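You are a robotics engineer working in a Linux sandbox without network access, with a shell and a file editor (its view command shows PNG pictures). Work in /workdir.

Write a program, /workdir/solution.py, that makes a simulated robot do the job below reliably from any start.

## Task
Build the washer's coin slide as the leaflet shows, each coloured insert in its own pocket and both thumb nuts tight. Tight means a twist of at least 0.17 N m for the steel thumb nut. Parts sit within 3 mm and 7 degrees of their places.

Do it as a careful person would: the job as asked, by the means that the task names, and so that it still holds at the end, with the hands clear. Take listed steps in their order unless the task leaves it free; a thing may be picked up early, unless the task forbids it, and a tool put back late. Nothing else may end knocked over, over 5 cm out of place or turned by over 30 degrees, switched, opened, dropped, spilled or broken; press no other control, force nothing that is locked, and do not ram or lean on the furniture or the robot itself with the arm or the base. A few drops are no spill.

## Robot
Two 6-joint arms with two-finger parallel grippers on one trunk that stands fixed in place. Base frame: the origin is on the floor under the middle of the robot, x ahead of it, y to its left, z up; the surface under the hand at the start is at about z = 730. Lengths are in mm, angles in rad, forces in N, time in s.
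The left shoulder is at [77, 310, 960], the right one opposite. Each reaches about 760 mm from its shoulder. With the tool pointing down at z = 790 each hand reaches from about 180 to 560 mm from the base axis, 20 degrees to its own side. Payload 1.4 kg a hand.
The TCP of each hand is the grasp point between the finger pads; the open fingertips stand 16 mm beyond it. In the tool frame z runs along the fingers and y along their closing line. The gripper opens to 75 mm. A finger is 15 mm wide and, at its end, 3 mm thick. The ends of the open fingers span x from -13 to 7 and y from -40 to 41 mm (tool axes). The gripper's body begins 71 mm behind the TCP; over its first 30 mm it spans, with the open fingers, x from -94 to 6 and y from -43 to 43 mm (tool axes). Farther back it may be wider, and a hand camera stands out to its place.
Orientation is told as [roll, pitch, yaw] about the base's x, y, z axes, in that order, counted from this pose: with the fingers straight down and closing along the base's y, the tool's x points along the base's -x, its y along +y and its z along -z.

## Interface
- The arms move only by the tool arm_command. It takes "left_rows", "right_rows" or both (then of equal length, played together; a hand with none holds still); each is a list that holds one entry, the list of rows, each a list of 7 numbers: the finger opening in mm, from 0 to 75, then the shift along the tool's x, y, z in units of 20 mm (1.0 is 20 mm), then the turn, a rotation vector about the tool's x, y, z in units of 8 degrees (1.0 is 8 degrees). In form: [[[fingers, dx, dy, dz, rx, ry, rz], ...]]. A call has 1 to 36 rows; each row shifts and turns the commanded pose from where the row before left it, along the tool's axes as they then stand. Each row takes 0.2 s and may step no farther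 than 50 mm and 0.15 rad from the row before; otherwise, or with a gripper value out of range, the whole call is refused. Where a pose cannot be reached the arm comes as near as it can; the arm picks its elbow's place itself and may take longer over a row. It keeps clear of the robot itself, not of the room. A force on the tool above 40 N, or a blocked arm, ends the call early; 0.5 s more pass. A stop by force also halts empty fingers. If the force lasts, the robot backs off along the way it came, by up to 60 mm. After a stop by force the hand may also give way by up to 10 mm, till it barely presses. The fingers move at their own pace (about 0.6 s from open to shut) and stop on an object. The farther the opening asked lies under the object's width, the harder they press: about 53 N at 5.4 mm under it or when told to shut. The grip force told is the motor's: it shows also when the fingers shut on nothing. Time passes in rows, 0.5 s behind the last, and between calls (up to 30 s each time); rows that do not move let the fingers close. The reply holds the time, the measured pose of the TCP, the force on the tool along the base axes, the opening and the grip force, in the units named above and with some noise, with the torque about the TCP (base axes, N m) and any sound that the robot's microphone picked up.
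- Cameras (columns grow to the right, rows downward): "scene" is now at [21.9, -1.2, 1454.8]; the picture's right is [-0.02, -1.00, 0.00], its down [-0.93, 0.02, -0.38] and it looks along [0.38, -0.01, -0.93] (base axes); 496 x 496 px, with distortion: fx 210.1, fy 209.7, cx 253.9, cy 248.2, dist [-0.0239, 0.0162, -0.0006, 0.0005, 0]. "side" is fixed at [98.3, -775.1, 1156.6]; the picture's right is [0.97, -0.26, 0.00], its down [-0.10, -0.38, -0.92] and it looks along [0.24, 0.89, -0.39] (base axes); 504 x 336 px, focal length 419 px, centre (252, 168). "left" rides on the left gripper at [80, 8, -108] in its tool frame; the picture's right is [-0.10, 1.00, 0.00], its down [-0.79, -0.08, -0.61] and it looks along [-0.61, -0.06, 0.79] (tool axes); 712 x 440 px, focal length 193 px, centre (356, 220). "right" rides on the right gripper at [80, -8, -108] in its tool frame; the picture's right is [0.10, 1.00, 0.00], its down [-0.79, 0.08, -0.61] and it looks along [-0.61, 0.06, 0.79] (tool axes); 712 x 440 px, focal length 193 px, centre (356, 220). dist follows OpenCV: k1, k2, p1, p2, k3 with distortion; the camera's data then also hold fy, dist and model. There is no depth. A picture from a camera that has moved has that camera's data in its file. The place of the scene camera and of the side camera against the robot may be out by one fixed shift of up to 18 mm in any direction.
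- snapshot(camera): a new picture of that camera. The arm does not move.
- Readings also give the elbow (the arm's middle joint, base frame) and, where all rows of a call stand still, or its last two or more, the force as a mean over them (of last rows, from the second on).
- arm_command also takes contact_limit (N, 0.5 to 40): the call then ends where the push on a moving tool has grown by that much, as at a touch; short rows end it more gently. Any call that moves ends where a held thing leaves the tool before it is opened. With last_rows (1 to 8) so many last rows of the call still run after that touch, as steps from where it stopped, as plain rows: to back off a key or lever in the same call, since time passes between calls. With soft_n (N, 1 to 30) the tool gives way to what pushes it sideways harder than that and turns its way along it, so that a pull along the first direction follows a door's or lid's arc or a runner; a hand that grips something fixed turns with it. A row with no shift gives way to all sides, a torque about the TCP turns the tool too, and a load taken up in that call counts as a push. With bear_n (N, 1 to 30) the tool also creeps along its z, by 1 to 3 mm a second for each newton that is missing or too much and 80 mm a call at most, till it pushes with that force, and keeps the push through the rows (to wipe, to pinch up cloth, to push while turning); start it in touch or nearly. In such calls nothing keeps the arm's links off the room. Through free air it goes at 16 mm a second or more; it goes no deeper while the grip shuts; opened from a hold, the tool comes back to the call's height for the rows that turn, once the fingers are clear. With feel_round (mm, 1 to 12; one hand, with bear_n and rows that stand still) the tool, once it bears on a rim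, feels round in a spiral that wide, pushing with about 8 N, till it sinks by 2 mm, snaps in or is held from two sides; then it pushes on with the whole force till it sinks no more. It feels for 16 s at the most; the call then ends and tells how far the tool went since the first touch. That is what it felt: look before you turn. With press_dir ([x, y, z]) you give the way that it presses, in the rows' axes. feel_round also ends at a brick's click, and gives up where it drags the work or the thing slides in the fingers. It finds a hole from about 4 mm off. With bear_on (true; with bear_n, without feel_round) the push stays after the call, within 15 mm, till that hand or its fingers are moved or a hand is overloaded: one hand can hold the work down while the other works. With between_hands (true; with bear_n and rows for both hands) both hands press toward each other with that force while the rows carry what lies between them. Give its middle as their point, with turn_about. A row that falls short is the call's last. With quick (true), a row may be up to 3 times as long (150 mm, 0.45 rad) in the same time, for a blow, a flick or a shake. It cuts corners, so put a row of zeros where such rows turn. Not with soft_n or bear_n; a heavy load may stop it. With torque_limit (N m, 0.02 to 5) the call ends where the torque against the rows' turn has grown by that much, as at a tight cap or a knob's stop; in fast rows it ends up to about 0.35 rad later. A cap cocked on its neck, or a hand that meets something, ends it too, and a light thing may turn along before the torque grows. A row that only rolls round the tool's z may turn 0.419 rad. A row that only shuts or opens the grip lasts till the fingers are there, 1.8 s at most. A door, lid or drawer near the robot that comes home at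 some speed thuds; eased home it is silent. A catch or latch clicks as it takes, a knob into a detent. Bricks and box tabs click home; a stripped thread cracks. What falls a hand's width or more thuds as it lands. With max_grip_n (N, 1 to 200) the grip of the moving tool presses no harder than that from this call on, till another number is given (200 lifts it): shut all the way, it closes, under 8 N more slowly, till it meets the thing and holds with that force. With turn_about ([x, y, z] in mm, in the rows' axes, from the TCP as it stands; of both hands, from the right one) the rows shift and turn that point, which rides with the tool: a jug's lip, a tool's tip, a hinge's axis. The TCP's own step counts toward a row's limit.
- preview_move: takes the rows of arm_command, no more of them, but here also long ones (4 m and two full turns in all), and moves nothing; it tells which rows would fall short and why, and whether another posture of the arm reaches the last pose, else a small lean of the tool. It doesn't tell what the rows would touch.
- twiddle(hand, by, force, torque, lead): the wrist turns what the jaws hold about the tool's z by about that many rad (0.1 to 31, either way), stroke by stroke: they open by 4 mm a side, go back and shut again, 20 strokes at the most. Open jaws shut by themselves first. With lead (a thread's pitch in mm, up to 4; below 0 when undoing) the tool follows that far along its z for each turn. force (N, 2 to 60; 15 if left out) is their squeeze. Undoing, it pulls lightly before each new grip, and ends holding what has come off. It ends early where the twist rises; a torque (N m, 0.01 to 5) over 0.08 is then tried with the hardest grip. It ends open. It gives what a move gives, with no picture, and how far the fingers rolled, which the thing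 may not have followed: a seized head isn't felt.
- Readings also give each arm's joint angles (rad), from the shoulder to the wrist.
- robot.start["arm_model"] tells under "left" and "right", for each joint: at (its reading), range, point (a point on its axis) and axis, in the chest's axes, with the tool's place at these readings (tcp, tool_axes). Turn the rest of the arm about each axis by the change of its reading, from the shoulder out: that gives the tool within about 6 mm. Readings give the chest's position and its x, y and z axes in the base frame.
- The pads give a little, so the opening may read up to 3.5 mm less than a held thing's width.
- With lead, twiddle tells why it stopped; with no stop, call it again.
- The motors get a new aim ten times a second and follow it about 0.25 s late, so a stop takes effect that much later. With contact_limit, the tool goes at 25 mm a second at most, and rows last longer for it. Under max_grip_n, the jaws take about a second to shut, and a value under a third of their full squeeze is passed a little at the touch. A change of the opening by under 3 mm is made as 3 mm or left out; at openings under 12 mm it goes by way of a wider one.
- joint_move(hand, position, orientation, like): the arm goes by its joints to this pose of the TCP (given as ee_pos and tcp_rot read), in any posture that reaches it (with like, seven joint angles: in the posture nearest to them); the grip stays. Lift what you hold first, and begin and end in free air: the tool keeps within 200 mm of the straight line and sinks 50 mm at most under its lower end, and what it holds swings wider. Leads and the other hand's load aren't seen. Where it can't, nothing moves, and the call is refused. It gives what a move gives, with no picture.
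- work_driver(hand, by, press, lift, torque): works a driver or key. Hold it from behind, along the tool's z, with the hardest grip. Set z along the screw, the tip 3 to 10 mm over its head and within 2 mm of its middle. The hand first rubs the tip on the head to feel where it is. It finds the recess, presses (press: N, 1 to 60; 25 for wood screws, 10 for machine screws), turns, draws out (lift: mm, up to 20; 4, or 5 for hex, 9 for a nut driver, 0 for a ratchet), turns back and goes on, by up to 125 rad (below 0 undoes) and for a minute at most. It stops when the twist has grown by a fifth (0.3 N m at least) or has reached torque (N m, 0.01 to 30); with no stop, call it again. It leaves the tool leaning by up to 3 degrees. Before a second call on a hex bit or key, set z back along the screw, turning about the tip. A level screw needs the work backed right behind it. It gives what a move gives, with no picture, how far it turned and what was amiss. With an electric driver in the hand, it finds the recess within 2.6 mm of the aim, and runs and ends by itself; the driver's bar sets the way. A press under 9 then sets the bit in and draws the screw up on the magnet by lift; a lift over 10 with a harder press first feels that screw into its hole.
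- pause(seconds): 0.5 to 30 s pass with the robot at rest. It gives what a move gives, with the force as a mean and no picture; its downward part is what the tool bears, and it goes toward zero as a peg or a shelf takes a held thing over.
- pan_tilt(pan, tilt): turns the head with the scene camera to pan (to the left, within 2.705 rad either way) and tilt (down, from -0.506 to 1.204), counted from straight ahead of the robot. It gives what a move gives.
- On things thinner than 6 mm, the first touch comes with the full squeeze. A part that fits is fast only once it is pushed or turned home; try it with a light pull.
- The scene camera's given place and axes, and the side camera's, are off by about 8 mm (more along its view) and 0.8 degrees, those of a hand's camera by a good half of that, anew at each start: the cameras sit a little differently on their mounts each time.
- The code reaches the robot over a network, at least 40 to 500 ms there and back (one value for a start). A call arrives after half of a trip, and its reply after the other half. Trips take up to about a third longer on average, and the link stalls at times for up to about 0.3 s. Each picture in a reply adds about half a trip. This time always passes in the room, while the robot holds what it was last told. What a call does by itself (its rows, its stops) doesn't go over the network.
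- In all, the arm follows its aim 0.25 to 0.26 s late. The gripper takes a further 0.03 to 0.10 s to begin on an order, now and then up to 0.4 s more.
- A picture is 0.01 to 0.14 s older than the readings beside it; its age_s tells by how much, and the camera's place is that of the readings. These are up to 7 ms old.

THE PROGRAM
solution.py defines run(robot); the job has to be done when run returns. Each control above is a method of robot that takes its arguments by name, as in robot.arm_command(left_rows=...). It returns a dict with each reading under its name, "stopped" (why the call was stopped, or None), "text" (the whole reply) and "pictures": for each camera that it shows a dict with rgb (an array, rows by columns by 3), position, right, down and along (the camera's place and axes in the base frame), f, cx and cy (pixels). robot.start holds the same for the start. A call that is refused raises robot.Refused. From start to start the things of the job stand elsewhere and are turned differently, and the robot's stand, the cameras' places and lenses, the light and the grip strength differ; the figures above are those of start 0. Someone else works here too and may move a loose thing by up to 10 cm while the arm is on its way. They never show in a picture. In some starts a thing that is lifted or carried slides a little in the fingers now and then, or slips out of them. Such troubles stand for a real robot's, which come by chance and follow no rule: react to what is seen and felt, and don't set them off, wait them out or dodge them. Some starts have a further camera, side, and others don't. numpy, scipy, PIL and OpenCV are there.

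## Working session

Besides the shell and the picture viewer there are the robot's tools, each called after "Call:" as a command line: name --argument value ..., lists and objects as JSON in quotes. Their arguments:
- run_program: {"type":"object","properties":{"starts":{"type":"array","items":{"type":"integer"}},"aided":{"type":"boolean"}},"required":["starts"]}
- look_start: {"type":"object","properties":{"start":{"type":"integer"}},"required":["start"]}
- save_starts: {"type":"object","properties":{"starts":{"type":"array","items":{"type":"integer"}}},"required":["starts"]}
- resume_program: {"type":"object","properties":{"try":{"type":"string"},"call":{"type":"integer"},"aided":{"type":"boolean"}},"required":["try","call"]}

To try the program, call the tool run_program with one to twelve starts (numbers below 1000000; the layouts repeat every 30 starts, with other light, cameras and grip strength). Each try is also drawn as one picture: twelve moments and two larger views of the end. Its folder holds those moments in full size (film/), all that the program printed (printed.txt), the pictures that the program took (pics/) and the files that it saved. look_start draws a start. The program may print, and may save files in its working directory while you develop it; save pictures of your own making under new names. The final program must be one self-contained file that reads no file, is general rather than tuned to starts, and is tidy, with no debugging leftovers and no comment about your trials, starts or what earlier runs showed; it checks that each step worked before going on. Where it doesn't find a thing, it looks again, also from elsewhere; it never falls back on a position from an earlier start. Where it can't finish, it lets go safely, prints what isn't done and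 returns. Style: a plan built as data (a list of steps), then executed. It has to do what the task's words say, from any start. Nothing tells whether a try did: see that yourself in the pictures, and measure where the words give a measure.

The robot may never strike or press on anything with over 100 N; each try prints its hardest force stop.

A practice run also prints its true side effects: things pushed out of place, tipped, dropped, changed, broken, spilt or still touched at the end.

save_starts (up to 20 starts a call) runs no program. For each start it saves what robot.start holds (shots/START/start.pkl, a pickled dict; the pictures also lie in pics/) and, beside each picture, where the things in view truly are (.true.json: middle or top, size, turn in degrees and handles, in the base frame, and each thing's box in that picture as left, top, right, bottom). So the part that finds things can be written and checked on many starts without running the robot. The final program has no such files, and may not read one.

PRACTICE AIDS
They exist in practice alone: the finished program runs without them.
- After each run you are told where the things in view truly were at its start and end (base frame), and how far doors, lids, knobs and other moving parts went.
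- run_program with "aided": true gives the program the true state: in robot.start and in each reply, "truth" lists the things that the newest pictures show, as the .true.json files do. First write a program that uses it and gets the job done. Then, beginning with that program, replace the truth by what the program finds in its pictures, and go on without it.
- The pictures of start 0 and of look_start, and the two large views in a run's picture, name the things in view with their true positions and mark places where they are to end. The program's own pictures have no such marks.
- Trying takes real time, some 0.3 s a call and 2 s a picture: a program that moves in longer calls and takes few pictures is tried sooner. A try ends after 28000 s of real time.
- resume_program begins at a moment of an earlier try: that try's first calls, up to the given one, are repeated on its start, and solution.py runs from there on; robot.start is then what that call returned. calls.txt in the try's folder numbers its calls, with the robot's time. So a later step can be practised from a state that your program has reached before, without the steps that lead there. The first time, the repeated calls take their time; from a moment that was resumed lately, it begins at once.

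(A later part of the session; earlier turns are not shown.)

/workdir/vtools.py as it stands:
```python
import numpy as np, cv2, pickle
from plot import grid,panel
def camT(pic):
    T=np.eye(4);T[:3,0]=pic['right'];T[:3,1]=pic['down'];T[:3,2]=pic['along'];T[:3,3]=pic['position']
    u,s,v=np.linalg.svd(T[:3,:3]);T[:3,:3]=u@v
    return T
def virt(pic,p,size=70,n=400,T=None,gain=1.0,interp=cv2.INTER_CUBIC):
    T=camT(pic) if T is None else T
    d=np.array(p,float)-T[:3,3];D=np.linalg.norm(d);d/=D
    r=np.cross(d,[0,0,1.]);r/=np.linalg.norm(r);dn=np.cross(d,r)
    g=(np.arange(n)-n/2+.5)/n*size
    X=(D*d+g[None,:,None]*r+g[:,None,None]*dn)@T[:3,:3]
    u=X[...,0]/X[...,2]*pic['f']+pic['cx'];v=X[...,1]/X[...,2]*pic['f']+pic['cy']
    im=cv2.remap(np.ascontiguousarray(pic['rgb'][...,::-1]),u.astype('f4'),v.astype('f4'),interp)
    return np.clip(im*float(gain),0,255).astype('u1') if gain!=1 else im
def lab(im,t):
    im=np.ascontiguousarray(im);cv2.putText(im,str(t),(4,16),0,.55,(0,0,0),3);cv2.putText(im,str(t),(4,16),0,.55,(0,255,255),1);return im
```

```bash
cd /workdir && awk '$1>=296 && $1<=326' runs/024_start28/notes.txt | cut -c1-200; grep -n "" runs/024_start28/calls.txt | sed -n 296,312p | cut -c1-260; echo; grep "MOVE\|MISHAP\|searched\|missing\|UNFIN\|TIME\|REST\|gone\|SLID\|inspect" runs/024_start24/notes.txt | cut -c1-190
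```

```text
296   track 0.41 0.41 [0.5 -0.6 0.3|0.2 -0.0 -0.7]
296 refit return spring 0.41 [0.44 -0.33 0.47] #123(0.62) T[1 0 0.0] tilt0
296 placed [0.4 -0.3 0.5|0.0 0.0 -0.5]
296 TIME return spring 1064 64
296 MOVE black insert left [-228 -298 14] True True 3.90 26.00 [-0.79 0.00 -0.61] [-0.79 0.00 -0.61]
299   track 0.51 0.62 [0.3 0.7 0.5|0.3 -0.2 0.7]
299 refit black insert 0.51 [-0.17 0.27 0.35] #124(0.67) T[1 -0 -0.9] tilt0
299 over [-4.1 1.8 -3.0|0.9 -0.6 0.4]
305   track 0.37 0.50 [-0.3 0.2 -0.1|-3.3 -2.8 0.4]
305 refit black insert 0.37 [-0.01 0.46 0.07] #125(0.51) T[-1 -1 0.1] tilt10
305 at [-5.3 11.8 -8.7|0.6 0.2 1.0]
308   track -0.07 -0.07 [0.4 0.2 -0.2|0.4 0.6 -0.0]
308 refit black insert -0.07 [0.03 -0.01 -0.02] #126(0.59) T[137 6 -9.9] tilt90
308 at [-0.4 0.2 -0.5|-0.9 -0.0 0.3]
309 width 0.00 26.00 13.80
309 MISHAP the fingers missed the black insert
318 inspect black insert 0.62 0.07 [10 -11 -11] [-0.01 0.00 1.00] [0.01 0.99 0.11] #128(0.64) #129(0.46) #130(0.43) T[127 17 0.6] tilt90
326 searched [-262 -94 -432 -163] ['black insert']
296:296 602.3 s snapshot
297:297 607.7 s joint_move
298:298 612.3 s arm_command
299:299 612.6 s snapshot
300:300 614.8 s arm_command
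301:301 616.8 s arm_command
302:302 619.0 s arm_command
303:303 621.1 s arm_command
304:304 623.9 s arm_command
305:305 624.3 s snapshot
306:306 627.3 s arm_command
307:307 630.4 s arm_command
308:308 630.7 s snapshot
309:309 633.5 s arm_command
310:310 634.9 s arm_command
311:311 637.2 s arm_command
312:312 645.3 s arm_command

54 missing [] leaflet [173 -9 0]
54 MOVE guide roller left [-97 -4 9] True True 1.00 18.00 [-0.50 0.00 -0.87] [-0.50 -0.00 -0.87]
79 TIME guide roller 322 36
79 MOVE guide roller left [4 137 9] True True 1.55 18.00 [-0.61 0.00 -0.79] [-0.61 0.00 -0.79]
129 SLID [0.1 -0.0 0.8|-0.0 0.8 0.0]
132 TIME guide roller 504 40
132 MOVE guide roller left [98 135 9] True True 1.00 18.00 [-0.50 0.00 -0.87] [-0.50 -0.00 -0.87]
157 TIME guide roller 567 41
163 inspect guide roller 0.32 0.61 [-0.11 0.09 0.06] [-1.00 0.01 -0.00] [-1.00 0.05 -0.00] #70(0.56) #71(0.70) #72(0.36) T[0 -1 0.2] tilt90
163 MOVE guide roller left [-84 328 -1] True True 2.13 18.00 [0.61 -0.00 -0.79] [-0.79 0.00 -0.61]
218 TIME guide roller 783 46
218 MOVE coin carrier right [-155 -30 24] True True 0.36 13.20 [-0.38 -0.00 -0.92] [-0.38 -0.00 -0.92]
253 TIME coin carrier 912 48
253 MOVE ratchet bar right [94 -157 11] True True 2.04 51.00 [-0.50 0.00 -0.87] [-0.50 -0.00 -0.87]
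324 TIME ratchet bar 1100 52
324 MOVE return spring left [42 284 8] True True 1.52 15.00 [-0.39 -0.00 -0.92] [-0.38 -0.00 -0.92]
346 SLID [-0.0 0.7 -0.4|-1.0 -0.0 0.0]
363 inspect return spring 0.23 0.34 [-0.26 -2.12 -0.49] [-1.00 -0.01 -0.00] [-1.00 -0.07 0.05] #140(0.60) #141(0.66) #142(0.65) T[1 -0 -0.5] tilt0
363 MOVE return spring left [19 66 29] True True 1.57 15.00 [-0.46 -0.00 -0.89] [-0.50 -0.00 -0.87]
391 inspect return spring 0.21 0.35 [-0.27 0.34 0.76] [-1.00 -0.07 -0.00] [-0.00 1.00 -0.02] #153(0.60) #154(0.66) #155(0.65) T[1 -0 -0.4] tilt0
391 TIME return spring 1282 60
391 MOVE return spring left [122 242 -3] False True 5.18 43.00 [-0.50 0.00 -0.87] [-0.00 0.00 -1.00]
406 SLID [0.1 0.4 -1.1|0.0 0.0 0.0]
421 inspect return spring 0.46 0.35 [-0.09 0.32 -0.04] [-0.87 0.49 -0.01] [-0.87 0.50 -0.01] #166(0.55) #167(0.54) #168(0.60) T[1 0 -0.1] tilt67
421 MOVE return spring left [-174 90 8] True True 0.66 15.00 [-0.13 -0.00 -0.99] [-0.13 -0.00 -0.99]
439 SLID [-0.0 1.5 0.1|-3.9 0.0 0.0]
451 SLID [-0.0 -0.5 0.5|3.2 -0.0 0.1]
460 TIME return spring 1527 82
460 MOVE black insert left [-244 -157 4] True True 1.46 26.00 [-0.61 0.00 -0.79] [-0.61 -0.00 -0.79]
493 TIME black insert 1616 85
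493 MOVE yellow insert right [-201 -231 14] True True 0.67 26.00 [-0.38 -0.00 -0.92] [-0.38 -0.00 -0.92]
521 TIME yellow insert 1690 88
521 MOVE blue insert left [100 -0 14] True True 2.15 26.00 [-0.71 0.00 -0.71] [-0.71 -0.00 -0.71]
578 TIME blue insert 1879 93
578 MOVE green insert right [-247 -49 4] True True 0.59 26.00 [-0.26 0.00 -0.97] [-0.26 -0.00 -0.97]
609 SLID [-1.2 -0.1 -1.5|-0.1 13.2 0.0]
612 SLID [2.7 0.0 0.0|-0.0 -3.6 -0.0]
634 TIME green insert 2068 96
634 MOVE yellow insert right [-95 -40 14] True True 0.59 26.00 [-0.26 -0.00 -0.97] [-0.26 -0.00 -0.97]
654 TIME yellow insert 2134 98
654 MOVE black insert right [-110 -391 3] True True 0.59 26.00 [-0.26 -0.00 -0.97] [-0.26 -0.00 -0.97]
668 SLID [-1.3 -0.0 -1.9|-0.0 -0.9 0.0]
818 MISHAP the black insert did not go in
819 REST 0.04 [-188 -279 0]
843 inspect black insert 0.65 0.55 [1.00 1.20 -1.78] [-0.00 -0.01 1.00] [-0.00 0.01 1.00] #316(0.69) #317(0.63) #318(0.70) T[0 1 0.5] tilt90
843 MOVE black insert right [-187 -276 13] True True 1.29 26.00 [-0.70 -0.00 -0.71] [-0.71 -0.00 -0.71]
881 TIME black insert 2729 113
887 MOVE chute cover left [-150 191 21] True True 0.43 51.80 [-0.38 0.00 -0.92] [-0.38 -0.00 -0.92]
923 TIME chute cover 2843 119
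923 MOVE thumb nut left [-191 -182 11] True True 0.96 24.60 [-0.50 -0.00 -0.87] [-0.50 0.00 -0.87]
958 TIME thumb nut 2945 122
966 inspect thumb nut 0.40 0.42 [-0.40 -0.40 -0.18] [0.26 0.01 0.96] [0.28 0.00 0.96] #359(0.76) #360(0.74) #361(0.66)
966 MOVE thumb nut right [-243 -321 2] True True 0.69 24.60 [0.11 0.00 -0.99] [0.38 -0.00 -0.92]
991 TIME thumb nut 3036 125
991 MOVE price plate right [-122 -290 21] True True 1.01 43.00 [-0.61 -0.00 -0.79] [-0.61 0.00 -0.79]
1016 TIME price plate 3114 128
```

```bash
cd /workdir && grep "MOVE\|MISHAP\|searched\|missing\|UNFIN\|TIME\|REST\|gone\|SLID\|inspect" runs/024_start18/notes.txt | cut -c1-175 | head -150
```

```text
54 missing [] leaflet [178 -9 0]
54 MOVE guide roller left [-5 314 -1] True True 0.87 18.00 [-0.38 -0.00 -0.93] [-0.38 0.00 -0.92]
80 TIME guide roller 336 53
80 MOVE guide roller left [2 160 9] True True 0.56 18.00 [0.13 0.00 -0.99] [0.13 0.00 -0.99]
105 TIME guide roller 423 55
105 MOVE guide roller left [-36 277 9] True True 0.54 18.00 [0.13 0.00 -0.99] [0.13 -0.00 -0.99]
132 TIME guide roller 496 56
132 MOVE guide roller left [68 174 9] True True 0.54 18.00 [0.13 0.00 -0.99] [0.13 0.00 -0.99]
175 TIME guide roller 602 59
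175 MOVE coin carrier right [-155 -30 24] True True 0.20 13.20 [-0.00 -0.00 -1.00] [-0.00 0.00 -1.00]
390 MISHAP the coin carrier did not go in
391 REST 0.00 [-155 -29 7]
417 inspect coin carrier 0.43 0.47 [1.60 0.56 -0.87] [0.00 0.00 1.00] [-0.00 0.00 1.00] #146(0.44) #147(0.51) #148(0.55) T[0 -0 0.6] tilt0
417 MOVE coin carrier right [-152 -28 24] True True 1.85 58.00 [-0.00 -0.00 -1.00] [0.00 0.00 -1.00]
507 TIME coin carrier 2261 81
513 inspect ratchet bar 0.32 0.43 [0.17 -0.90 1.38] [0.00 -0.00 -1.00] [-0.00 0.01 -1.00] #177(0.49) #178(0.53) #179(0.44) T[-0 -0 -1.9] tilt180
513 MOVE ratchet bar right [24 -387 2] False True 10.55 51.00 [0.61 0.00 -0.79] [-0.79 -0.00 -0.61]
550 inspect ratchet bar 0.53 0.43 [-1.26 6.74 -1.00] [0.00 -1.00 -0.00] [0.00 1.00 0.00] #191(0.31) #192(0.48) #193(0.44) T[0 -1 -0.1] tilt90
550 MOVE ratchet bar right [-157 -1 6] True True 4.72 51.00 [0.50 0.00 -0.87] [-0.87 -0.00 -0.50]
575 SLID [0.8 0.1 -1.1|0.1 -2.4 0.0]
734 SLID [-1.0 0.1 3.6|0.3 1.9 -0.1]
763 MISHAP the ratchet bar slid too far in the fingers
764 REST 4.59 [-103 -245 6]
798 inspect ratchet bar 0.01 0.48 [-2 -10 -6] [-0.00 0.00 1.00] [-0.00 0.00 1.00] #260(0.39) #261(0.51) #262(0.52) T[4 -0 -0.5] tilt0
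798 MOVE ratchet bar right [-105 -255 10] True True 1.32 51.00 [0.00 -0.00 -1.00] [0.00 -0.00 -1.00]
818 MISHAP the fingers did not get down beside the ratchet bar
826 inspect ratchet bar 0.48 0.33 [-14 2 -1] [-0.01 0.02 1.00] [-0.03 -0.01 1.00] #269(0.35) #270(0.49) #271(0.51) T[3 -0 0.2] tilt0
826 MOVE ratchet bar right [-119 -252 10] True True 2.63 51.00 [-0.39 -0.03 -0.92] [-0.38 -0.00 -0.92]
846 MISHAP the fingers did not get down beside the ratchet bar
855 inspect ratchet bar 0.33 0.37 [1.10 -0.15 -0.71] [-0.02 0.00 1.00] [-0.01 0.03 1.00] #278(0.43) #279(0.38) #280(0.51) T[4 -0 0.3] tilt0
855 MOVE ratchet bar right [-119 -249 10] True True 1.98 12.00 [-0.14 -0.03 -0.99] [-0.13 0.00 -0.99]
905 TIME ratchet bar 4147 132
905 MOVE return spring left [-62 208 7] True True 0.57 15.00 [0.00 -0.00 -1.00] [-0.00 -0.00 -1.00]
930 TIME return spring 4219 135
930 MOVE return spring left [58 222 7] True True 0.57 15.00 [-0.00 0.00 -1.00] [-0.00 -0.00 -1.00]
952 TIME return spring 4267 138
952 MOVE black insert right [-185 -208 14] True True 0.45 26.00 [0.00 0.00 -1.00] [0.00 -0.00 -1.00]
997 TIME black insert 4393 144
997 MOVE yellow insert right [-95 7 13] True True 0.49 26.00 [0.00 -0.00 -1.00] [0.00 -0.00 -1.00]
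1185 TIME yellow insert 5226 170
1185 MOVE blue insert left [108 -48 14] True True 1.62 26.00 [-0.50 -0.00 -0.87] [-0.50 -0.00 -0.87]
1207 SLID [1.1 0.0 3.1|0.0 0.2 -0.0]
1210 TIME blue insert 5301 173
1210 MOVE green insert right [-223 -143 14] True True 1.84 8.00 [0.38 -0.00 -0.92] [0.38 0.00 -0.92]
1264 SLID [0.1 -1.1 -0.8|2.0 0.0 0.0]
1269 TIME green insert 5503 180
1275 inspect yellow insert 0.25 0.51 [3.84 0.43 0.01] [-0.00 1.00 -0.00] [-0.00 1.00 -0.00] #416(0.30) #417(0.30) #418(0.39) T[1 0 -0.0] tilt90
1275 MOVE yellow insert right [129 -14 -6] False True 7.45 26.00 [-0.39 0.00 -0.92] [-0.38 0.00 -0.92]
1320 MOVE yellow insert right [85 -193 5] True True 2.03 26.00 [0.51 0.00 -0.86] [-0.87 -0.00 -0.50]
1387 SLID [2.3 0.0 -0.3|0.0 -1.3 -0.0]
1466 inspect yellow insert 0.51 0.39 [1.10 0.70 1.79] [-0.01 -0.00 1.00] [0.03 -0.01 1.00] #473(0.46) #474(0.41) #475(0.39) T[7 -1 -0.3] tilt180
1466 MOVE yellow insert right [-13 -63 45] True True 0.64 26.00 [-0.14 0.03 -0.99] [-0.13 -0.00 -0.99]
1662 TIME yellow insert 6777 230
1669 inspect black insert 0.32 0.49 [-14 3 -10] [-0.00 0.00 1.00] [0.00 1.00 -0.00] #534(0.42) #535(0.43) #536(0.56) T[5 -0 0.8] tilt90
1669 MOVE black insert right [-160 -210 3] False True 6.47 26.00 [0.13 -0.00 -0.99] [0.13 0.00 -0.99]
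1700 MOVE black insert right [-172 -279 4] True True 2.33 26.00 [0.50 0.00 -0.86] [-0.87 -0.00 -0.50]
1726 SLID [1.3 -0.3 -0.6|-0.0 -1.5 0.0]
1777 SLID [1.8 0.1 0.3|0.0 -1.0 -0.0]
1798 inspect black insert 0.51 0.33 [-0.13 1.21 2.23] [-0.00 -0.00 1.00] [-0.00 -0.02 1.00] #575(0.35) #576(0.42) #577(0.56) T[6 -1 -1.9] tilt0
1798 TIME black insert 7171 252
1804 MOVE chute cover left [-150 191 21] True True 0.34 51.80 [-0.13 -0.00 -0.99] [-0.13 -0.00 -0.99]
1819 SLID [2.9 -0.1 1.0|-0.2 0.0 0.3]
1828 TIME chute cover 7288 258
1828 MOVE thumb nut right [-222 -265 11] True True 0.73 24.60 [0.38 -0.00 -0.92] [0.38 0.00 -0.92]
1871 TIME thumb nut 7505 264
1871 MOVE thumb nut right [50 -169 11] True True 0.52 24.60 [0.00 0.00 -1.00] [0.00 0.00 -1.00]
1937 TIME thumb nut 7775 273
1937 MOVE price plate right [-122 -290 21] True True 0.61 43.00 [-0.26 0.00 -0.97] [-0.26 -0.00 -0.97]
2038 SLID [-0.8 0.1 -0.9|0.0 5.1 -0.1]
2078 inspect price plate 0.37 0.16 [16 -5 -7] [0.01 -0.03 1.00] [-0.00 1.00 0.00] #665(0.49) #666(0.52) #667(0.62) T[17 11 -20.7] tilt90
2095 searched [-133 157 -104 186] []
2101 inspect price plate 0.22 0.15 [7 -0 14] [-0.00 -0.00 1.00] [0.08 0.92 -0.39] #679(0.38) #680(0.38) #681(0.45) T[86 62 8.8] tilt90
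2118 searched [-194 96 -160 131] []
2124 inspect price plate 0.30 0.09 [-12 0 2] [-0.00 0.00 1.00] [-0.05 -0.06 1.00] #693(0.55) #694(0.61) #695(0.38) T[29 -53 11.0] tilt90
2134 searched [-117 173 -46 244] []
2140 inspect price plate 0.31 0.43 [0.36 -0.84 -1.43] [0.00 1.00 0.00] [0.02 1.00 0.03] #703(0.67) #704(0.60) #705(0.47) T[4 0 0.6] tilt90
2140 MISHAP there is no way to take the price plate
2148 inspect price plate 0.43 0.46 [0.21 0.73 1.46] [0.02 1.00 0.03] [0.00 1.00 0.00] #707(0.50) #708(0.79) #709(0.67) T[4 -0 -0.9] tilt90
2148 MOVE price plate left [41 47 55] False False 4.85 54 [-0.33 0.13 -0.94] [-0.33 0.13 -0.94]
2170 REST 3.07 [31 257 8]
2189 inspect price plate 0.69 0.44 [1.26 1.34 -1.62] [0.01 1.00 -0.02] [0.00 1.00 -0.00] #723(0.61) #724(0.52) #725(0.54) T[5 -2 -0.3] tilt90
2189 MISHAP there is no way to take the price plate
2197 inspect price plate 0.44 0.50 [-0.40 -0.34 0.27] [0.00 1.00 -0.00] [0.00 1.00 0.00] #727(0.51) #728(0.52) #729(0.62) T[5 -2 -0.6] tilt90
2197 MISHAP there is no way to take the price plate
2205 inspect price plate 0.50 0.52 [-0.00 -0.58 -0.18] [0.00 1.00 0.00] [-0.00 1.00 0.00] #731(0.62) #732(0.51) #733(0.56) T[5 -1 -0.4] tilt90
2205 MISHAP there is no way to take the price plate
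2213 inspect price plate 0.52 0.51 [0.70 -0.27 -0.24] [-0.00 1.00 0.00] [0.01 1.00 -0.03] #735(0.56) #736(0.51) #737(0.62) T[4 -1 -0.2] tilt90
2213 MISHAP there is no way to take the price plate
2221 inspect price plate 0.51 0.54 [-0.65 0.29 0.21] [0.01 1.00 -0.03] [0.00 1.00 -0.00] #739(0.62) #740(0.52) #741(0.57) T[5 -1 -0.4] tilt90
2221 MISHAP there is no way to take the price plate
2229 inspect price plate 0.54 0.51 [0.64 -0.31 -0.46] [0.00 1.00 -0.00] [0.00 1.00 -0.03] #743(0.55) #744(0.50) #745(0.61) T[4 -1 0.1] tilt90
2229 MISHAP there is no way to take the price plate
2237 inspect price plate 0.51 0.47 [-0.43 1.04 0.51] [0.00 1.00 -0.03] [-0.00 1.00 -0.00] #747(0.54) #748(0.52) #749(0.58) T[5 -2 -0.4] tilt90
2237 MISHAP there is no way to take the price plate
2245 inspect price plate 0.47 0.48 [0.00 -0.52 0.13] [-0.00 1.00 -0.00] [0.00 1.00 -0.00] #751(0.57) #752(0.52) #753(0.64) T[5 -2 -0.5] tilt90
2245 MISHAP there is no way to take the price plate
2253 inspect price plate 0.48 0.47 [-0.05 0.37 -0.08] [0.00 1.00 -0.00] [0.00 1.00 -0.00] #755(0.54) #756(0.51) #757(0.58) T[5 -2 -0.5] tilt90
2253 UNFINISHED the price plate would not go to its place
2253 TIME price plate 8834 389
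```

```bash
cd /workdir && awk '$1>=175 && $1<=300' runs/024_start18/notes.txt | grep -v track | cut -c1-160; grep found runs/024_start18/notes.txt
```

```text
175 refit guide roller 0.56 [0.48 0.20 0.30] #74(0.68) T[1 -1 -0.3] tilt0
175 placed [0.5 0.2 0.3|-0.4 0.1 -0.0]
175 TIME guide roller 602 59
175 MOVE coin carrier right [-155 -30 24] True True 0.20 13.20 [-0.00 -0.00 -1.00] [-0.00 0.00 -1.00]
179 refit coin carrier 0.48 [-0.42 0.14 -0.20] #75(0.51) T[2 -1 0.9] tilt0
179 over [-4.1 -4.0 2.2|-1.0 0.2 0.6]
184 refit coin carrier 0.55 [0.22 -0.04 -0.14] #76(0.52) T[1 -1 1.1] tilt0
184 at [-3.1 -0.1 3.4|-0.0 0.5 -0.1]
187 refit coin carrier 0.52 [0.06 -0.02 -0.02] #77(0.50) T[1 -1 1.1] tilt0
187 at [0.1 0.7 2.3|0.0 -0.2 -0.3]
190 refit coin carrier 0.54 [-0.05 0.05 -0.06] #78(0.52) T[1 -1 1.1] tilt0
190 at [-1.7 -0.6 2.7|-0.2 0.2 -0.0]
192 refit coin carrier 0.55 [0.05 0.10 0.04] #79(0.50) T[1 -1 1.1] tilt0
192 at [-1.1 -0.3 2.4|-0.2 0.0 0.2]
194 width 13.70 13.20 53.30
195 closed 0.53 [0.09 0.07 0.15] [0.00 0.00 -0.00] #80(0.52) T[1 -1 1.0] tilt0
196 lifted [3.6 0.9 1.5|0.0 -0.8 0.1]
198 hold 0.49 #81(0.56) T[1 -0 0.6] tilt0
198 arrive [-2.4 3.7 8.4|0.1 0.3 -0.4]
200 hold 0.49 #82(0.55) T[1 -1 0.3] tilt0
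200 hover [-1.7 -2.0 4.1|-0.2 0.2 -0.0]
204 hold 0.49 #83(0.56) T[0 -0 0.2] tilt1
204 hover [-2.4 -0.4 4.0|0.2 0.3 0.3]
208 hold 0.50 #84(0.55) T[1 -1 1.0] tilt1
208 hover [-2.4 -0.8 3.8|0.2 0.2 0.5]
212 hold 0.49 #85(0.54) T[1 -1 1.0] tilt1
212 hover [-1.9 -0.6 3.8|0.2 0.2 0.2]
216 hold 0.48 #86(0.55) T[1 -1 0.0] tilt1
216 hover [-2.1 -0.6 3.9|0.2 0.2 0.2]
220 hold 0.53 #87(0.55) T[1 -1 0.1] tilt1
220 down [-3.2 -3.5 0.9|-0.6 0.4 -0.0]
222 hold 0.53 #88(0.55) T[1 -1 0.9] tilt1
222 hover [-2.9 -3.3 4.8|-0.6 0.3 -0.1]
226 hold 0.49 #89(0.55) T[2 -0 0.6] tilt1
226 hover [-2.3 -1.5 4.5|-0.1 0.2 -0.1]
229 hold 0.47 #90(0.54) T[1 -1 0.3] tilt1
229 hover [-2.3 -0.7 4.2|0.2 0.3 0.0]
233 hold 0.49 #91(0.55) T[1 -0 0.7] tilt1
233 hover [-3.1 0.8 3.5|0.6 0.5 0.2]
237 hold 0.43 #92(0.55) T[1 -1 1.0] tilt1
237 hover [-3.2 -0.7 2.8|0.1 0.5 0.1]
242 hold 0.46 #93(0.55) T[1 -1 1.0] tilt1
242 down [-1.6 -3.0 0.9|-0.7 -0.1 -0.1]
244 hold 0.48 #94(0.53) T[1 -1 0.8] tilt0
244 hover [-1.4 -2.4 4.7|-0.5 -0.1 -0.1]
248 hold 0.49 #95(0.55) T[1 -1 0.7] tilt0
248 hover [-1.7 -1.0 4.6|-0.1 0.0 -0.0]
251 hold 0.46 #96(0.54) T[1 -1 0.2] tilt1
251 hover [-2.4 0.1 4.1|0.2 0.2 -0.0]
254 hold 0.48 #97(0.55) T[1 -1 0.1] tilt1
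254 hover [-2.5 -0.1 3.9|0.1 0.3 -0.0]
257 hold 0.48 #98(0.55) T[1 -0 0.9] tilt1
257 hover [-2.4 -0.4 3.8|0.1 0.3 -0.0]
261 hold 0.47 #99(0.55) T[1 -1 -0.0] tilt1
261 down [-3.2 -2.3 0.9|-0.4 0.3 -0.0]
263 hold 0.51 #100(0.54) T[1 -1 0.9] tilt1
263 hover [-3.9 -1.8 4.7|-0.3 0.2 -0.0]
267 hold 0.48 #101(0.51) T[1 -1 0.9] tilt1
267 hover [-3.1 -1.3 4.8|-0.1 0.1 -0.1]
271 hold 0.49 #102(0.54) T[1 -1 0.9] tilt1
271 hover [-3.2 -1.2 4.8|-0.1 0.1 -0.2]
274 hold 0.47 #103(0.54) T[1 -0 0.3] tilt0
274 hover [-2.2 -0.5 4.2|0.1 -0.2 0.2]
278 hold 0.45 #104(0.54) T[1 -1 0.4] tilt0
278 hover [-1.9 -0.1 3.3|0.1 -0.2 0.2]
283 hold 0.47 #105(0.55) T[1 -1 0.9] tilt1
283 down [-2.1 -6.7 0.8|-1.7 -0.5 0.0]
285 hold 0.46 #106(0.53) T[1 -1 0.4] tilt0
285 hover [0.4 -1.4 4.4|-0.2 -0.5 -0.0]
289 hold 0.46 #107(0.46) T[1 -0 0.0] tilt0
289 hover [-0.2 -0.5 3.9|0.1 -0.5 0.0]
293 hold 0.46 #108(0.48) T[1 -1 0.0] tilt0
293 hover [-0.3 -0.3 3.9|0.1 -0.4 0.0]
297 hold 0.48 #109(0.48) T[1 -1 0.5] tilt1
297 hover [-2.2 1.2 3.4|0.6 0.1 0.1]
54 found chute cover 0.55 [-150 191 21] [0.00 -0.00 1.00] T[2 -0 0.2] tilt0
54 found coin carrier 0.45 [-155 -30 24] [0.00 0.00 1.00] T[1 -1 0.7] tilt0
54 found price plate 0.42 [-122 -290 21] [-0.00 0.00 1.00] T[0 -0 -0.0] tilt0
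54 found blue insert 0.45 [108 -48 14] [-0.00 -0.00 1.00] T[0 -1 -0.6] tilt0
54 found green insert 0.38 [-223 -143 14] [-0.00 -0.00 1.00] T[1 0 -0.5] tilt0
54 found return spring 0.57 [58 222 7] [-1.00 -0.03 0.00] T[1 -1 0.6] tilt0
54 found return spring 0.61 [-62 208 7] [-1.00 0.01 -0.00] T[0 -1 0.6] tilt0
54 found yellow insert 0.48 [-95 7 13] [0.00 -0.00 1.00] T[1 -0 -0.5] tilt0
54 found ratchet bar 0.32 [24 -386 1] [0.00 -0.00 -1.00] T[-0 -1 -0.5] tilt180
54 found black insert 0.39 [-185 -208 14] [0.00 0.00 1.00] T[1 -0 -0.5] tilt0
54 found black insert 0.32 [-146 -213 13] [-0.00 0.00 1.00] T[1 1 -0.5] tilt0
54 found guide roller 0.46 [68 174 9] [0.00 0.00 1.00] T[1 -1 -0.0] tilt0
54 found guide roller 0.47 [2 160 9] [0.00 0.00 1.00] T[1 -1 0.0] tilt0
54 found guide roller 0.51 [-5 314 -1] [0.00 -0.00 1.00] T[0 -1 -0.0] tilt0
54 found thumb nut 0.36 [-222 -265 11] [0.00 -0.00 1.00]
54 found thumb nut 0.35 [50 -169 11] [-0.00 0.00 1.00]
54 found guide roller 0.46 [-36 277 9] [-0.00 -0.00 1.00] T[0 -1 0.0] tilt0
54 found yellow insert 0.25 [125 -15 -6] [-0.00 1.00 -0.00] T[0 1 -0.0] tilt90
```

```bash
cd /workdir && cat tiles.py; python tiles.py 024_start18 66 100
```

```text
import sys,pickle,cv2,numpy as np
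# tiles.py RUN first last [words]
d=pickle.load(open(f'/workdir/runs/{sys.argv[1]}/log.pkl','rb'));a,b=map(int,sys.argv[2:4]);w=sys.argv[4:]
ims=[cv2.imdecode(im,1) for n,k,im in d['tiles'] if a<=n<=b and (not w or k in w)][:40];n=8
g=np.zeros((200*((len(ims)+n-1)//n),200*min(n,len(ims)),3),'u1')
for k,i in enumerate(ims): g[k//n*200:k//n*200+200,k%n*200:k%n*200+200]=i
cv2.imwrite('/workdir/v/a.png',g)
```

View /workdir/v/a.png

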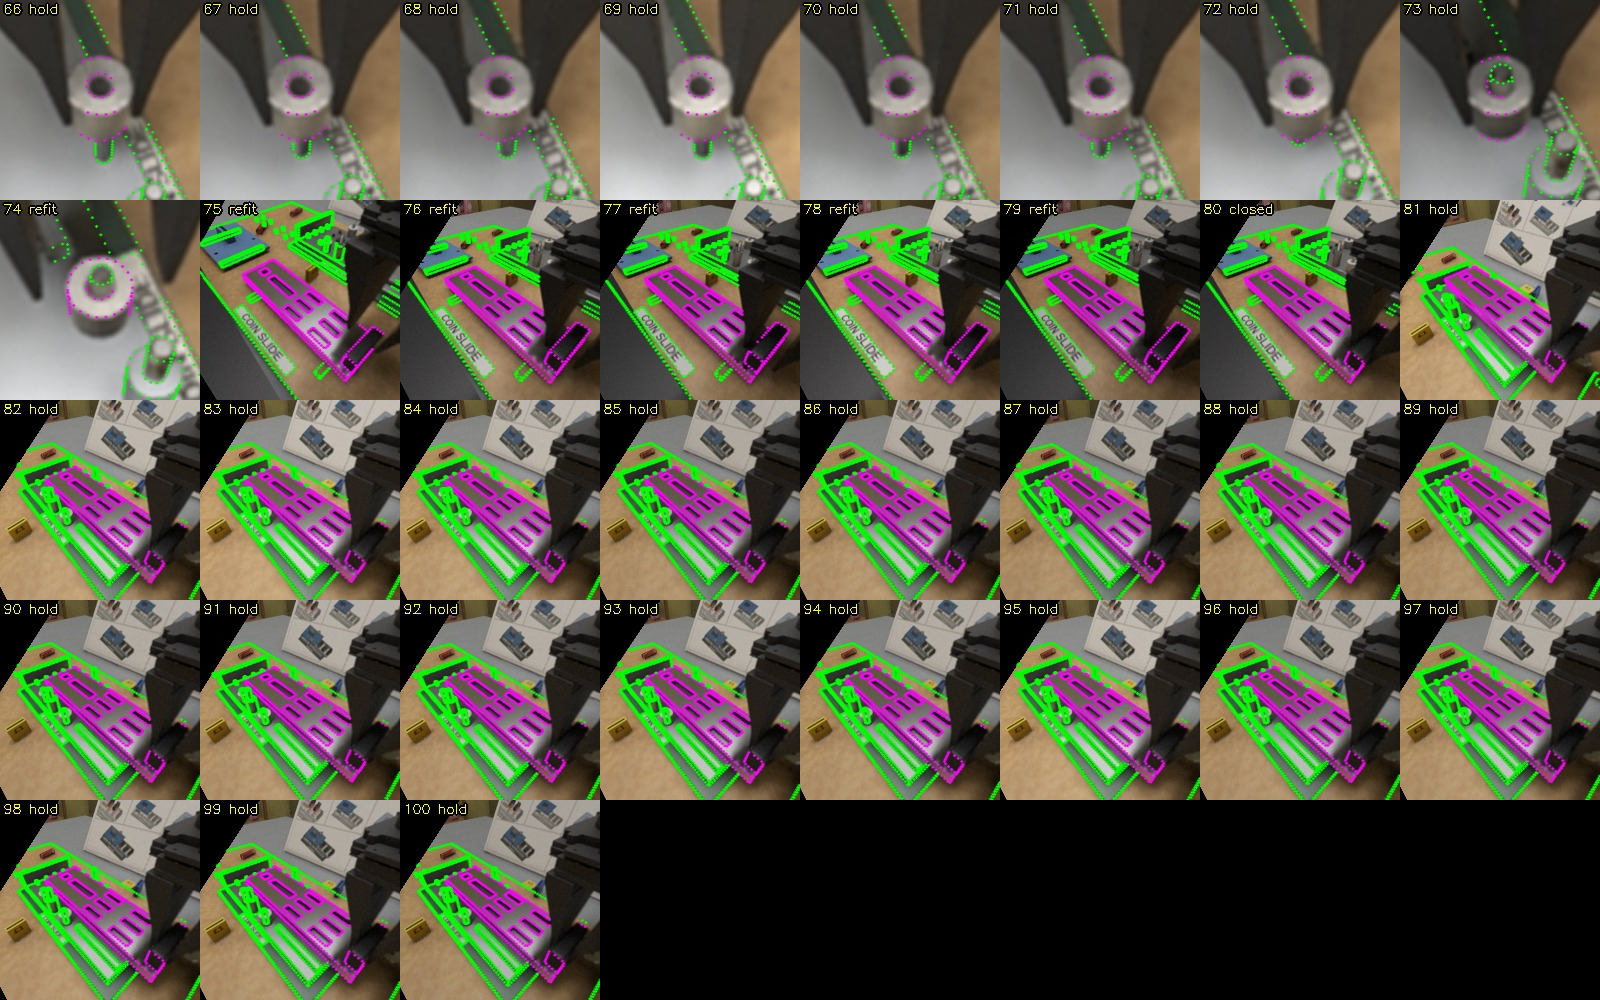

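```bash
cd /workdir && export OMP_NUM_THREADS=1 OPENBLAS_NUM_THREADS=1 && cat > t59.py <<'EOF'
from lib import *
d=pickle.load(open(f'runs/{sys.argv[1]}/log.pkl','rb'));a,b=map(int,sys.argv[2:4])
np.set_printoptions(precision=1,suppress=True,linewidth=220,formatter={'float':lambda x:'%6.1f'%x})
t0,t1=d['calls'][a][1]['t'],d['calls'][b][1]['t']
T={r['t']:k+1 for k,(n,r) in enumerate(d['calls']) if 't' in r}
for m in d['moves']:
    if t0<=m['t']<=t1:
        r=d['calls'][T[m['t']]-1][1]
        print(T[m['t']],m['hand'][0],'dc',1000*(m['cs'][-1]-m['c0']),'dq',1000*(m['q']-m['q0']),'lag',1000*(m['cs'][-1]-m['rd']),'F',np.array(r[m['hand']+'_wrist_force']));last=m
print(last['q'].round(3).tolist(),last['cs'][-1].round(3).tolist())
for m in d['models']: print(m['hand'],np.round(m['errors'],3).tolist())
EOF
python t59.py 024_start18 176 240
```

```text
178 r dc [1465.8  244.1  407.4 -637.4  -15.8  609.2] dq [1453.6  226.1  390.3 -636.1  -18.2  604.9] lag [   8.3   13.2   11.9   -1.7    1.1    2.9] F [  -0.2   -0.4    2.6]
180 r dc [   3.9   23.4   10.7  -34.5   28.6  -23.1] dq [   4.8    9.3   13.7  -16.5   16.0   -6.9] lag [   7.5   15.3   12.5   -8.4    8.9  -10.5] F [   1.4    0.5    3.6]
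181 r dc [   2.4  -20.8  -15.4   31.2  -11.3   26.7] dq [   3.5    0.2    0.9   12.7   -0.3    4.7] lag [   6.5   -4.2   -2.8    8.7   -0.8    9.5] F [   1.2   -0.9   -0.8]
182 r dc [ -10.2    0.2    0.9  -26.8   -0.3  -25.7] dq [   0.0    0.5   -0.5   -3.4    0.4    0.8] lag [  -0.3   -4.4   -1.6  -12.9   -1.4  -14.6] F [   0.1   -0.5    0.7]
183 r dc [ -12.8   90.4   43.1 -101.7  -15.4   -2.8] dq [  -4.0   71.7   35.2 -114.9   -2.1   -5.5] lag [  -6.1   13.0    5.9   -0.8  -12.9  -12.4] F [  -1.5    0.4    2.7]
185 r dc [   5.3  -38.7  -15.0   24.1   -4.3   25.6] dq [   0.0  -11.3    5.3   24.6   -8.1    5.5] lag [  -3.3  -23.7   -8.6    7.7  -12.1    6.9] F [  -0.7    0.2   -4.1]
186 r dc [   0.0   -3.7    5.3  -26.8   12.6  -25.7] dq [   0.0   -1.7   -0.5   -1.4   -1.1   -9.2] lag [  -1.9  -25.6   -3.1  -16.1   -0.3   -8.2] F [   1.2    0.9   -2.3]
188 r dc [   0.0    3.1   -5.5   22.5    1.8   25.8] dq [   0.0  -11.3    4.3   11.7   -2.4    5.4] lag [  -2.9  -22.7   -7.6    3.0    0.9   10.8] F [  -0.3   -0.6   -3.2]
189 r dc [   0.0   19.2    4.3  -28.3   -2.4  -12.2] dq [   7.5    0.1    0.5  -11.1    0.7    1.3] lag [  -4.4   -4.8   -4.1  -12.9   -1.8   -1.2] F [   0.2    0.6    0.0]
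191 r dc [   2.4  -17.9   -3.8   24.9    3.7   14.4] dq [   0.0  -11.6    3.6   14.4   -4.0    4.2] lag [  -2.3  -21.4   -7.0    5.5    2.3    9.1] F [   0.5   -1.2   -4.1]
193 r dc [   0.0    2.1   -0.9    1.8   -0.8  -12.2] dq [   0.0  -11.8    4.6    9.4   -2.8    2.3] lag [  -3.2  -19.4   -8.0    7.1    1.2   -2.6] F [  -0.4   -0.1   -2.5]
196 r dc [ -11.0 -102.8  -63.5  135.8  -32.2  -11.7] dq [  -1.2 -102.1  -38.9  152.5   -7.1   -0.3] lag [  -6.3  -31.5  -27.7   -0.2  -29.2  -10.8] F [  -0.9    1.6   -6.3]
197 r dc [-256.0  432.4 -664.4  291.6   13.7 -259.7] dq [-262.6  388.1 -686.4  281.2    6.9 -276.1] lag [  -1.4   10.0   -6.8   10.0  -23.1    3.9] F [   0.4    0.2   -0.9]
199 r dc [  21.6   30.4   31.6  -63.9  -32.3   22.4] dq [   9.7   17.5   29.8  -45.5   -6.9   18.3] lag [   5.9   11.1   -0.9    2.2  -46.9    7.6] F [   1.6   -0.8   -0.7]
201 r dc [  -9.3  -56.0  -16.1   17.8   37.6   -9.8] dq [   0.0  -12.1    5.6   16.4    0.8    0.3] lag [  -1.9  -41.5  -16.8   12.9  -15.3   -1.5] F [   0.6   -0.6   -6.2]
202 r dc [   0.0   -6.0    5.5   -9.0    4.8   17.2] dq [   0.0    0.2   -0.7    0.2    0.3    0.7] lag [  -0.5  -47.4  -10.9    4.6  -10.9   13.4] F [   2.8    2.1   -5.9]
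203 r dc [   0.0   -3.5   -0.7    0.3    4.2    3.1] dq [   0.0   -2.0    0.1   -2.2    5.6    4.0] lag [  -0.7  -49.1  -11.7    6.7  -11.7   12.8] F [   6.0    2.7   -6.3]
205 r dc [   0.0    3.3   -5.0    9.7  -36.2  -29.8] dq [   0.0  -11.0    4.7   19.4   -1.1   -2.9] lag [   0.2  -46.1  -16.0    7.7  -44.7  -11.0] F [  -0.4    0.3   -7.0]
206 r dc [   0.0   29.3    4.7  -23.1   17.6   13.3] dq [   0.0    0.1    0.6   -8.6   -1.5    0.6] lag [   0.3  -18.3  -12.1   -5.6  -27.7    0.4] F [  -0.1    0.3   -3.8]
207 r dc [   0.0    0.1    0.6    9.0   -1.6   17.1] dq [   0.0    0.5   -0.6    2.0   -0.4    6.4] lag [  -0.6  -18.7  -11.0    0.6  -28.8   10.1] F [  -2.3   -1.2   -3.9]
209 r dc [   0.0  -27.9   -5.6   12.2    1.2  -31.6] dq [   0.0  -12.3    5.5   13.3   -1.1  -11.2] lag [   0.0  -44.2  -16.7    9.2  -28.0   -8.2] F [   0.8    0.6   -5.3]
210 r dc [   0.0   28.3    5.5  -23.3   -1.2   10.3] dq [   0.0    0.6   -0.2   -4.2   -0.1    0.2] lag [  -1.0  -17.8  -11.4   -8.0  -29.0    1.1] F [   0.9    0.0   -3.0]
211 r dc [   0.0    0.6   -0.2   10.2   -0.2   18.7] dq [   0.0    0.2   -0.1    1.8   -0.3    5.4] lag [  -0.6  -17.4  -11.4   -0.5  -28.8   13.0] F [  -2.5   -0.1   -3.6]
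213 r dc [   0.0  -27.3   -5.3   13.2    1.3  -12.8] dq [   0.0  -12.5    5.8   11.9   -1.5    1.3] lag [  -0.1  -42.6  -17.0   10.5  -27.7    0.4] F [   0.4   -1.1   -5.5]
214 r dc [   0.0   27.7    5.8  -24.1   -1.6  -14.9] dq [   0.0    0.5   -0.8   -2.6    0.7   -6.5] lag [  -0.4  -16.7  -10.8   -8.7  -29.8   -7.1] F [   0.2    1.0   -3.5]
215 r dc [   0.0    0.5   -0.8   10.6    0.8   28.0] dq [   0.0    0.1    0.3   -0.3   -0.4    7.7] lag [  -0.6  -16.3  -11.8    0.9  -28.7   11.2] F [  -3.2   -1.7   -3.4]
217 r dc [   0.0  -27.0   -4.4   12.0    1.1  -26.2] dq [   0.0  -12.0    4.9   11.0   -1.5   -4.6] lag [  -0.5  -41.7  -16.2   11.2  -27.7   -7.5] F [   2.9    1.3   -5.7]
218 r dc [   0.0   27.7    4.9  -10.8   -1.6   27.9] dq [   0.0    0.0   -0.3   -0.4   -0.1    5.1] lag [   0.7  -15.3  -11.3    1.8  -29.1   13.1] F [  -1.4    0.3   -3.3]
219 r dc [   0.0   56.9   -0.1  -30.1   -0.1  -28.3] dq [   0.0    6.1    0.6  -13.9  -11.7   -5.0] lag [  -0.5   33.6  -11.9  -13.2  -18.7   -7.8] F [  -4.9   -2.9    2.7]
221 r dc [   0.0  -83.5   -4.8   40.6   19.3   11.5] dq [   0.0  -12.6    4.9   14.8   -0.0   -1.4] lag [  -0.2  -45.3  -16.2   20.7   -1.3    3.8] F [   3.5    1.9   -5.9]
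223 r dc [   0.0   -0.6   -0.3    4.1    0.5   -1.4] dq [   0.0  -11.7    5.2   10.4    0.3    0.6] lag [  -0.2  -45.7  -16.4   23.9   -2.1    1.9] F [   3.1    2.1   -5.9]
224 r dc [   0.0   -4.5    5.2    0.5    6.6    0.7] dq [   0.0   -2.2    0.1    6.0    6.6   -0.3] lag [  -0.8  -48.0  -11.6   18.6   -2.0    2.8] F [   2.2    1.1   -6.7]
225 r dc [   0.0   31.8    0.1  -12.8    1.9   -0.3] dq [   0.0   -0.1   -0.3   -1.4    0.5   -0.1] lag [  -0.6  -17.7  -11.3    8.1   -0.5    2.6] F [  -2.2   -0.6   -3.1]
227 r dc [   0.0  -30.7   -5.2   18.1    4.5   -0.4] dq [   0.0  -12.6    5.2   15.3    0.3    0.5] lag [  -1.0  -45.9  -16.5   20.0    2.2    2.0] F [  -0.4   -0.2   -5.8]
228 r dc [   0.0   -4.0    5.2  -13.6    3.0   15.2] dq [   0.0   -1.2   -0.2   -2.3    3.4    2.7] lag [  -0.8  -48.5  -11.4    9.6    2.1   13.3] F [   2.9    1.1   -5.9]
230 r dc [   0.0    1.3   -5.4   15.4  -21.2  -12.6] dq [   0.0  -11.6    5.6   14.5   -3.0    0.3] lag [  -1.3  -47.2  -16.8   20.3  -16.0    2.5] F [  -0.4   -0.2   -5.5]
231 r dc [   0.0   -4.8    5.6  -13.4   22.6   16.0] dq [   0.0   -3.2   -0.4   -2.3    9.2    1.6] lag [   0.4  -48.7  -11.1   10.0   -3.5   15.4] F [   5.5    1.6   -5.6]
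232 r dc [   0.0   30.9   -0.4   -2.4  -46.2  -13.0] dq [   0.0    0.0    0.2   -0.5    0.4    0.2] lag [  -1.0  -19.2  -11.7    8.3  -46.4    3.6] F [   2.5    0.7   -2.7]
234 r dc [   0.0  -25.6   -5.2   16.1   -5.8   -0.2] dq [   0.0  -11.4    5.0   25.7   -4.7   -0.1] lag [  -0.5  -43.7  -16.2    9.1  -48.6    3.7] F [   0.7   -0.5   -6.3]
235 r dc [   0.0   27.4    4.9  -30.4   -1.9    0.0] dq [   0.0   -0.1    0.7   -8.0    0.1    0.9] lag [  -0.1  -17.4  -12.2  -12.1  -50.6    2.9] F [  -1.3   -0.7   -3.2]
236 r dc [   0.0   -0.1    0.7   -5.4   -3.2  -14.3] dq [   0.0   -0.1   -0.2  -11.0   -5.0   -0.5] lag [  -0.2  -17.4  -11.3   -7.0  -49.3   -9.4] F [   0.2    1.0   -3.7]
238 r dc [   0.0  -25.2   -5.3   27.7   25.5   12.0] dq [   0.0  -11.7    4.9   20.4   -2.1    0.3] lag [  -0.2  -41.3  -16.2    9.5  -25.1    1.7] F [   2.4    0.7   -5.6]
239 r dc [   0.0   26.7    4.9  -26.7   -2.3    0.4] dq [   0.0    0.5   -0.1   -9.3    0.5    0.5] lag [  -0.9  -16.3  -11.5   -6.7  -27.7    1.7] F [  -2.4   -1.1   -3.6]
240 r dc [   0.0    0.5   -0.1    9.1    0.6  -16.5] dq [   0.0   -0.0   -0.2    1.3   -0.5   -8.0] lag [   0.8  -15.8  -11.4    0.5  -26.7   -6.0] F [  -1.7   -0.6   -3.0]
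241 r dc [   0.0   59.2    0.0  -28.0   -0.6   26.6] dq [   0.0   10.3    0.6   -7.1  -16.6    3.1] lag [   0.1   31.3  -12.0  -19.3  -11.9   15.3] F [  -8.0   -4.1    2.9]
[0.385, 0.714, 1.562, 0.858, 1.565, 0.327] [0.385, 0.747, 1.55, 0.838, 1.554, 0.344]
left [10.317, -0.508, -2.462, 0.007, -0.004, -0.004, 5.648, 2.337, -6.894, -0.004, 0.003, -0.007, 0.011, -0.007, 0.004, 0.052, 0.01, 0.015, 0.0, 0.0, 0.001, 0.009, 0.002, -0.003]
right [-9.586, -1.636, -2.611, -0.003, -0.013, -0.002, 10.738, -4.296, -10.503, 0.001, 0.008, 0.002, -0.004, 0.001, -0.002, 0.012, -0.013, -0.017, 0.0, 0.0, -0.001, 0.01, 0.018, -0.004]
```

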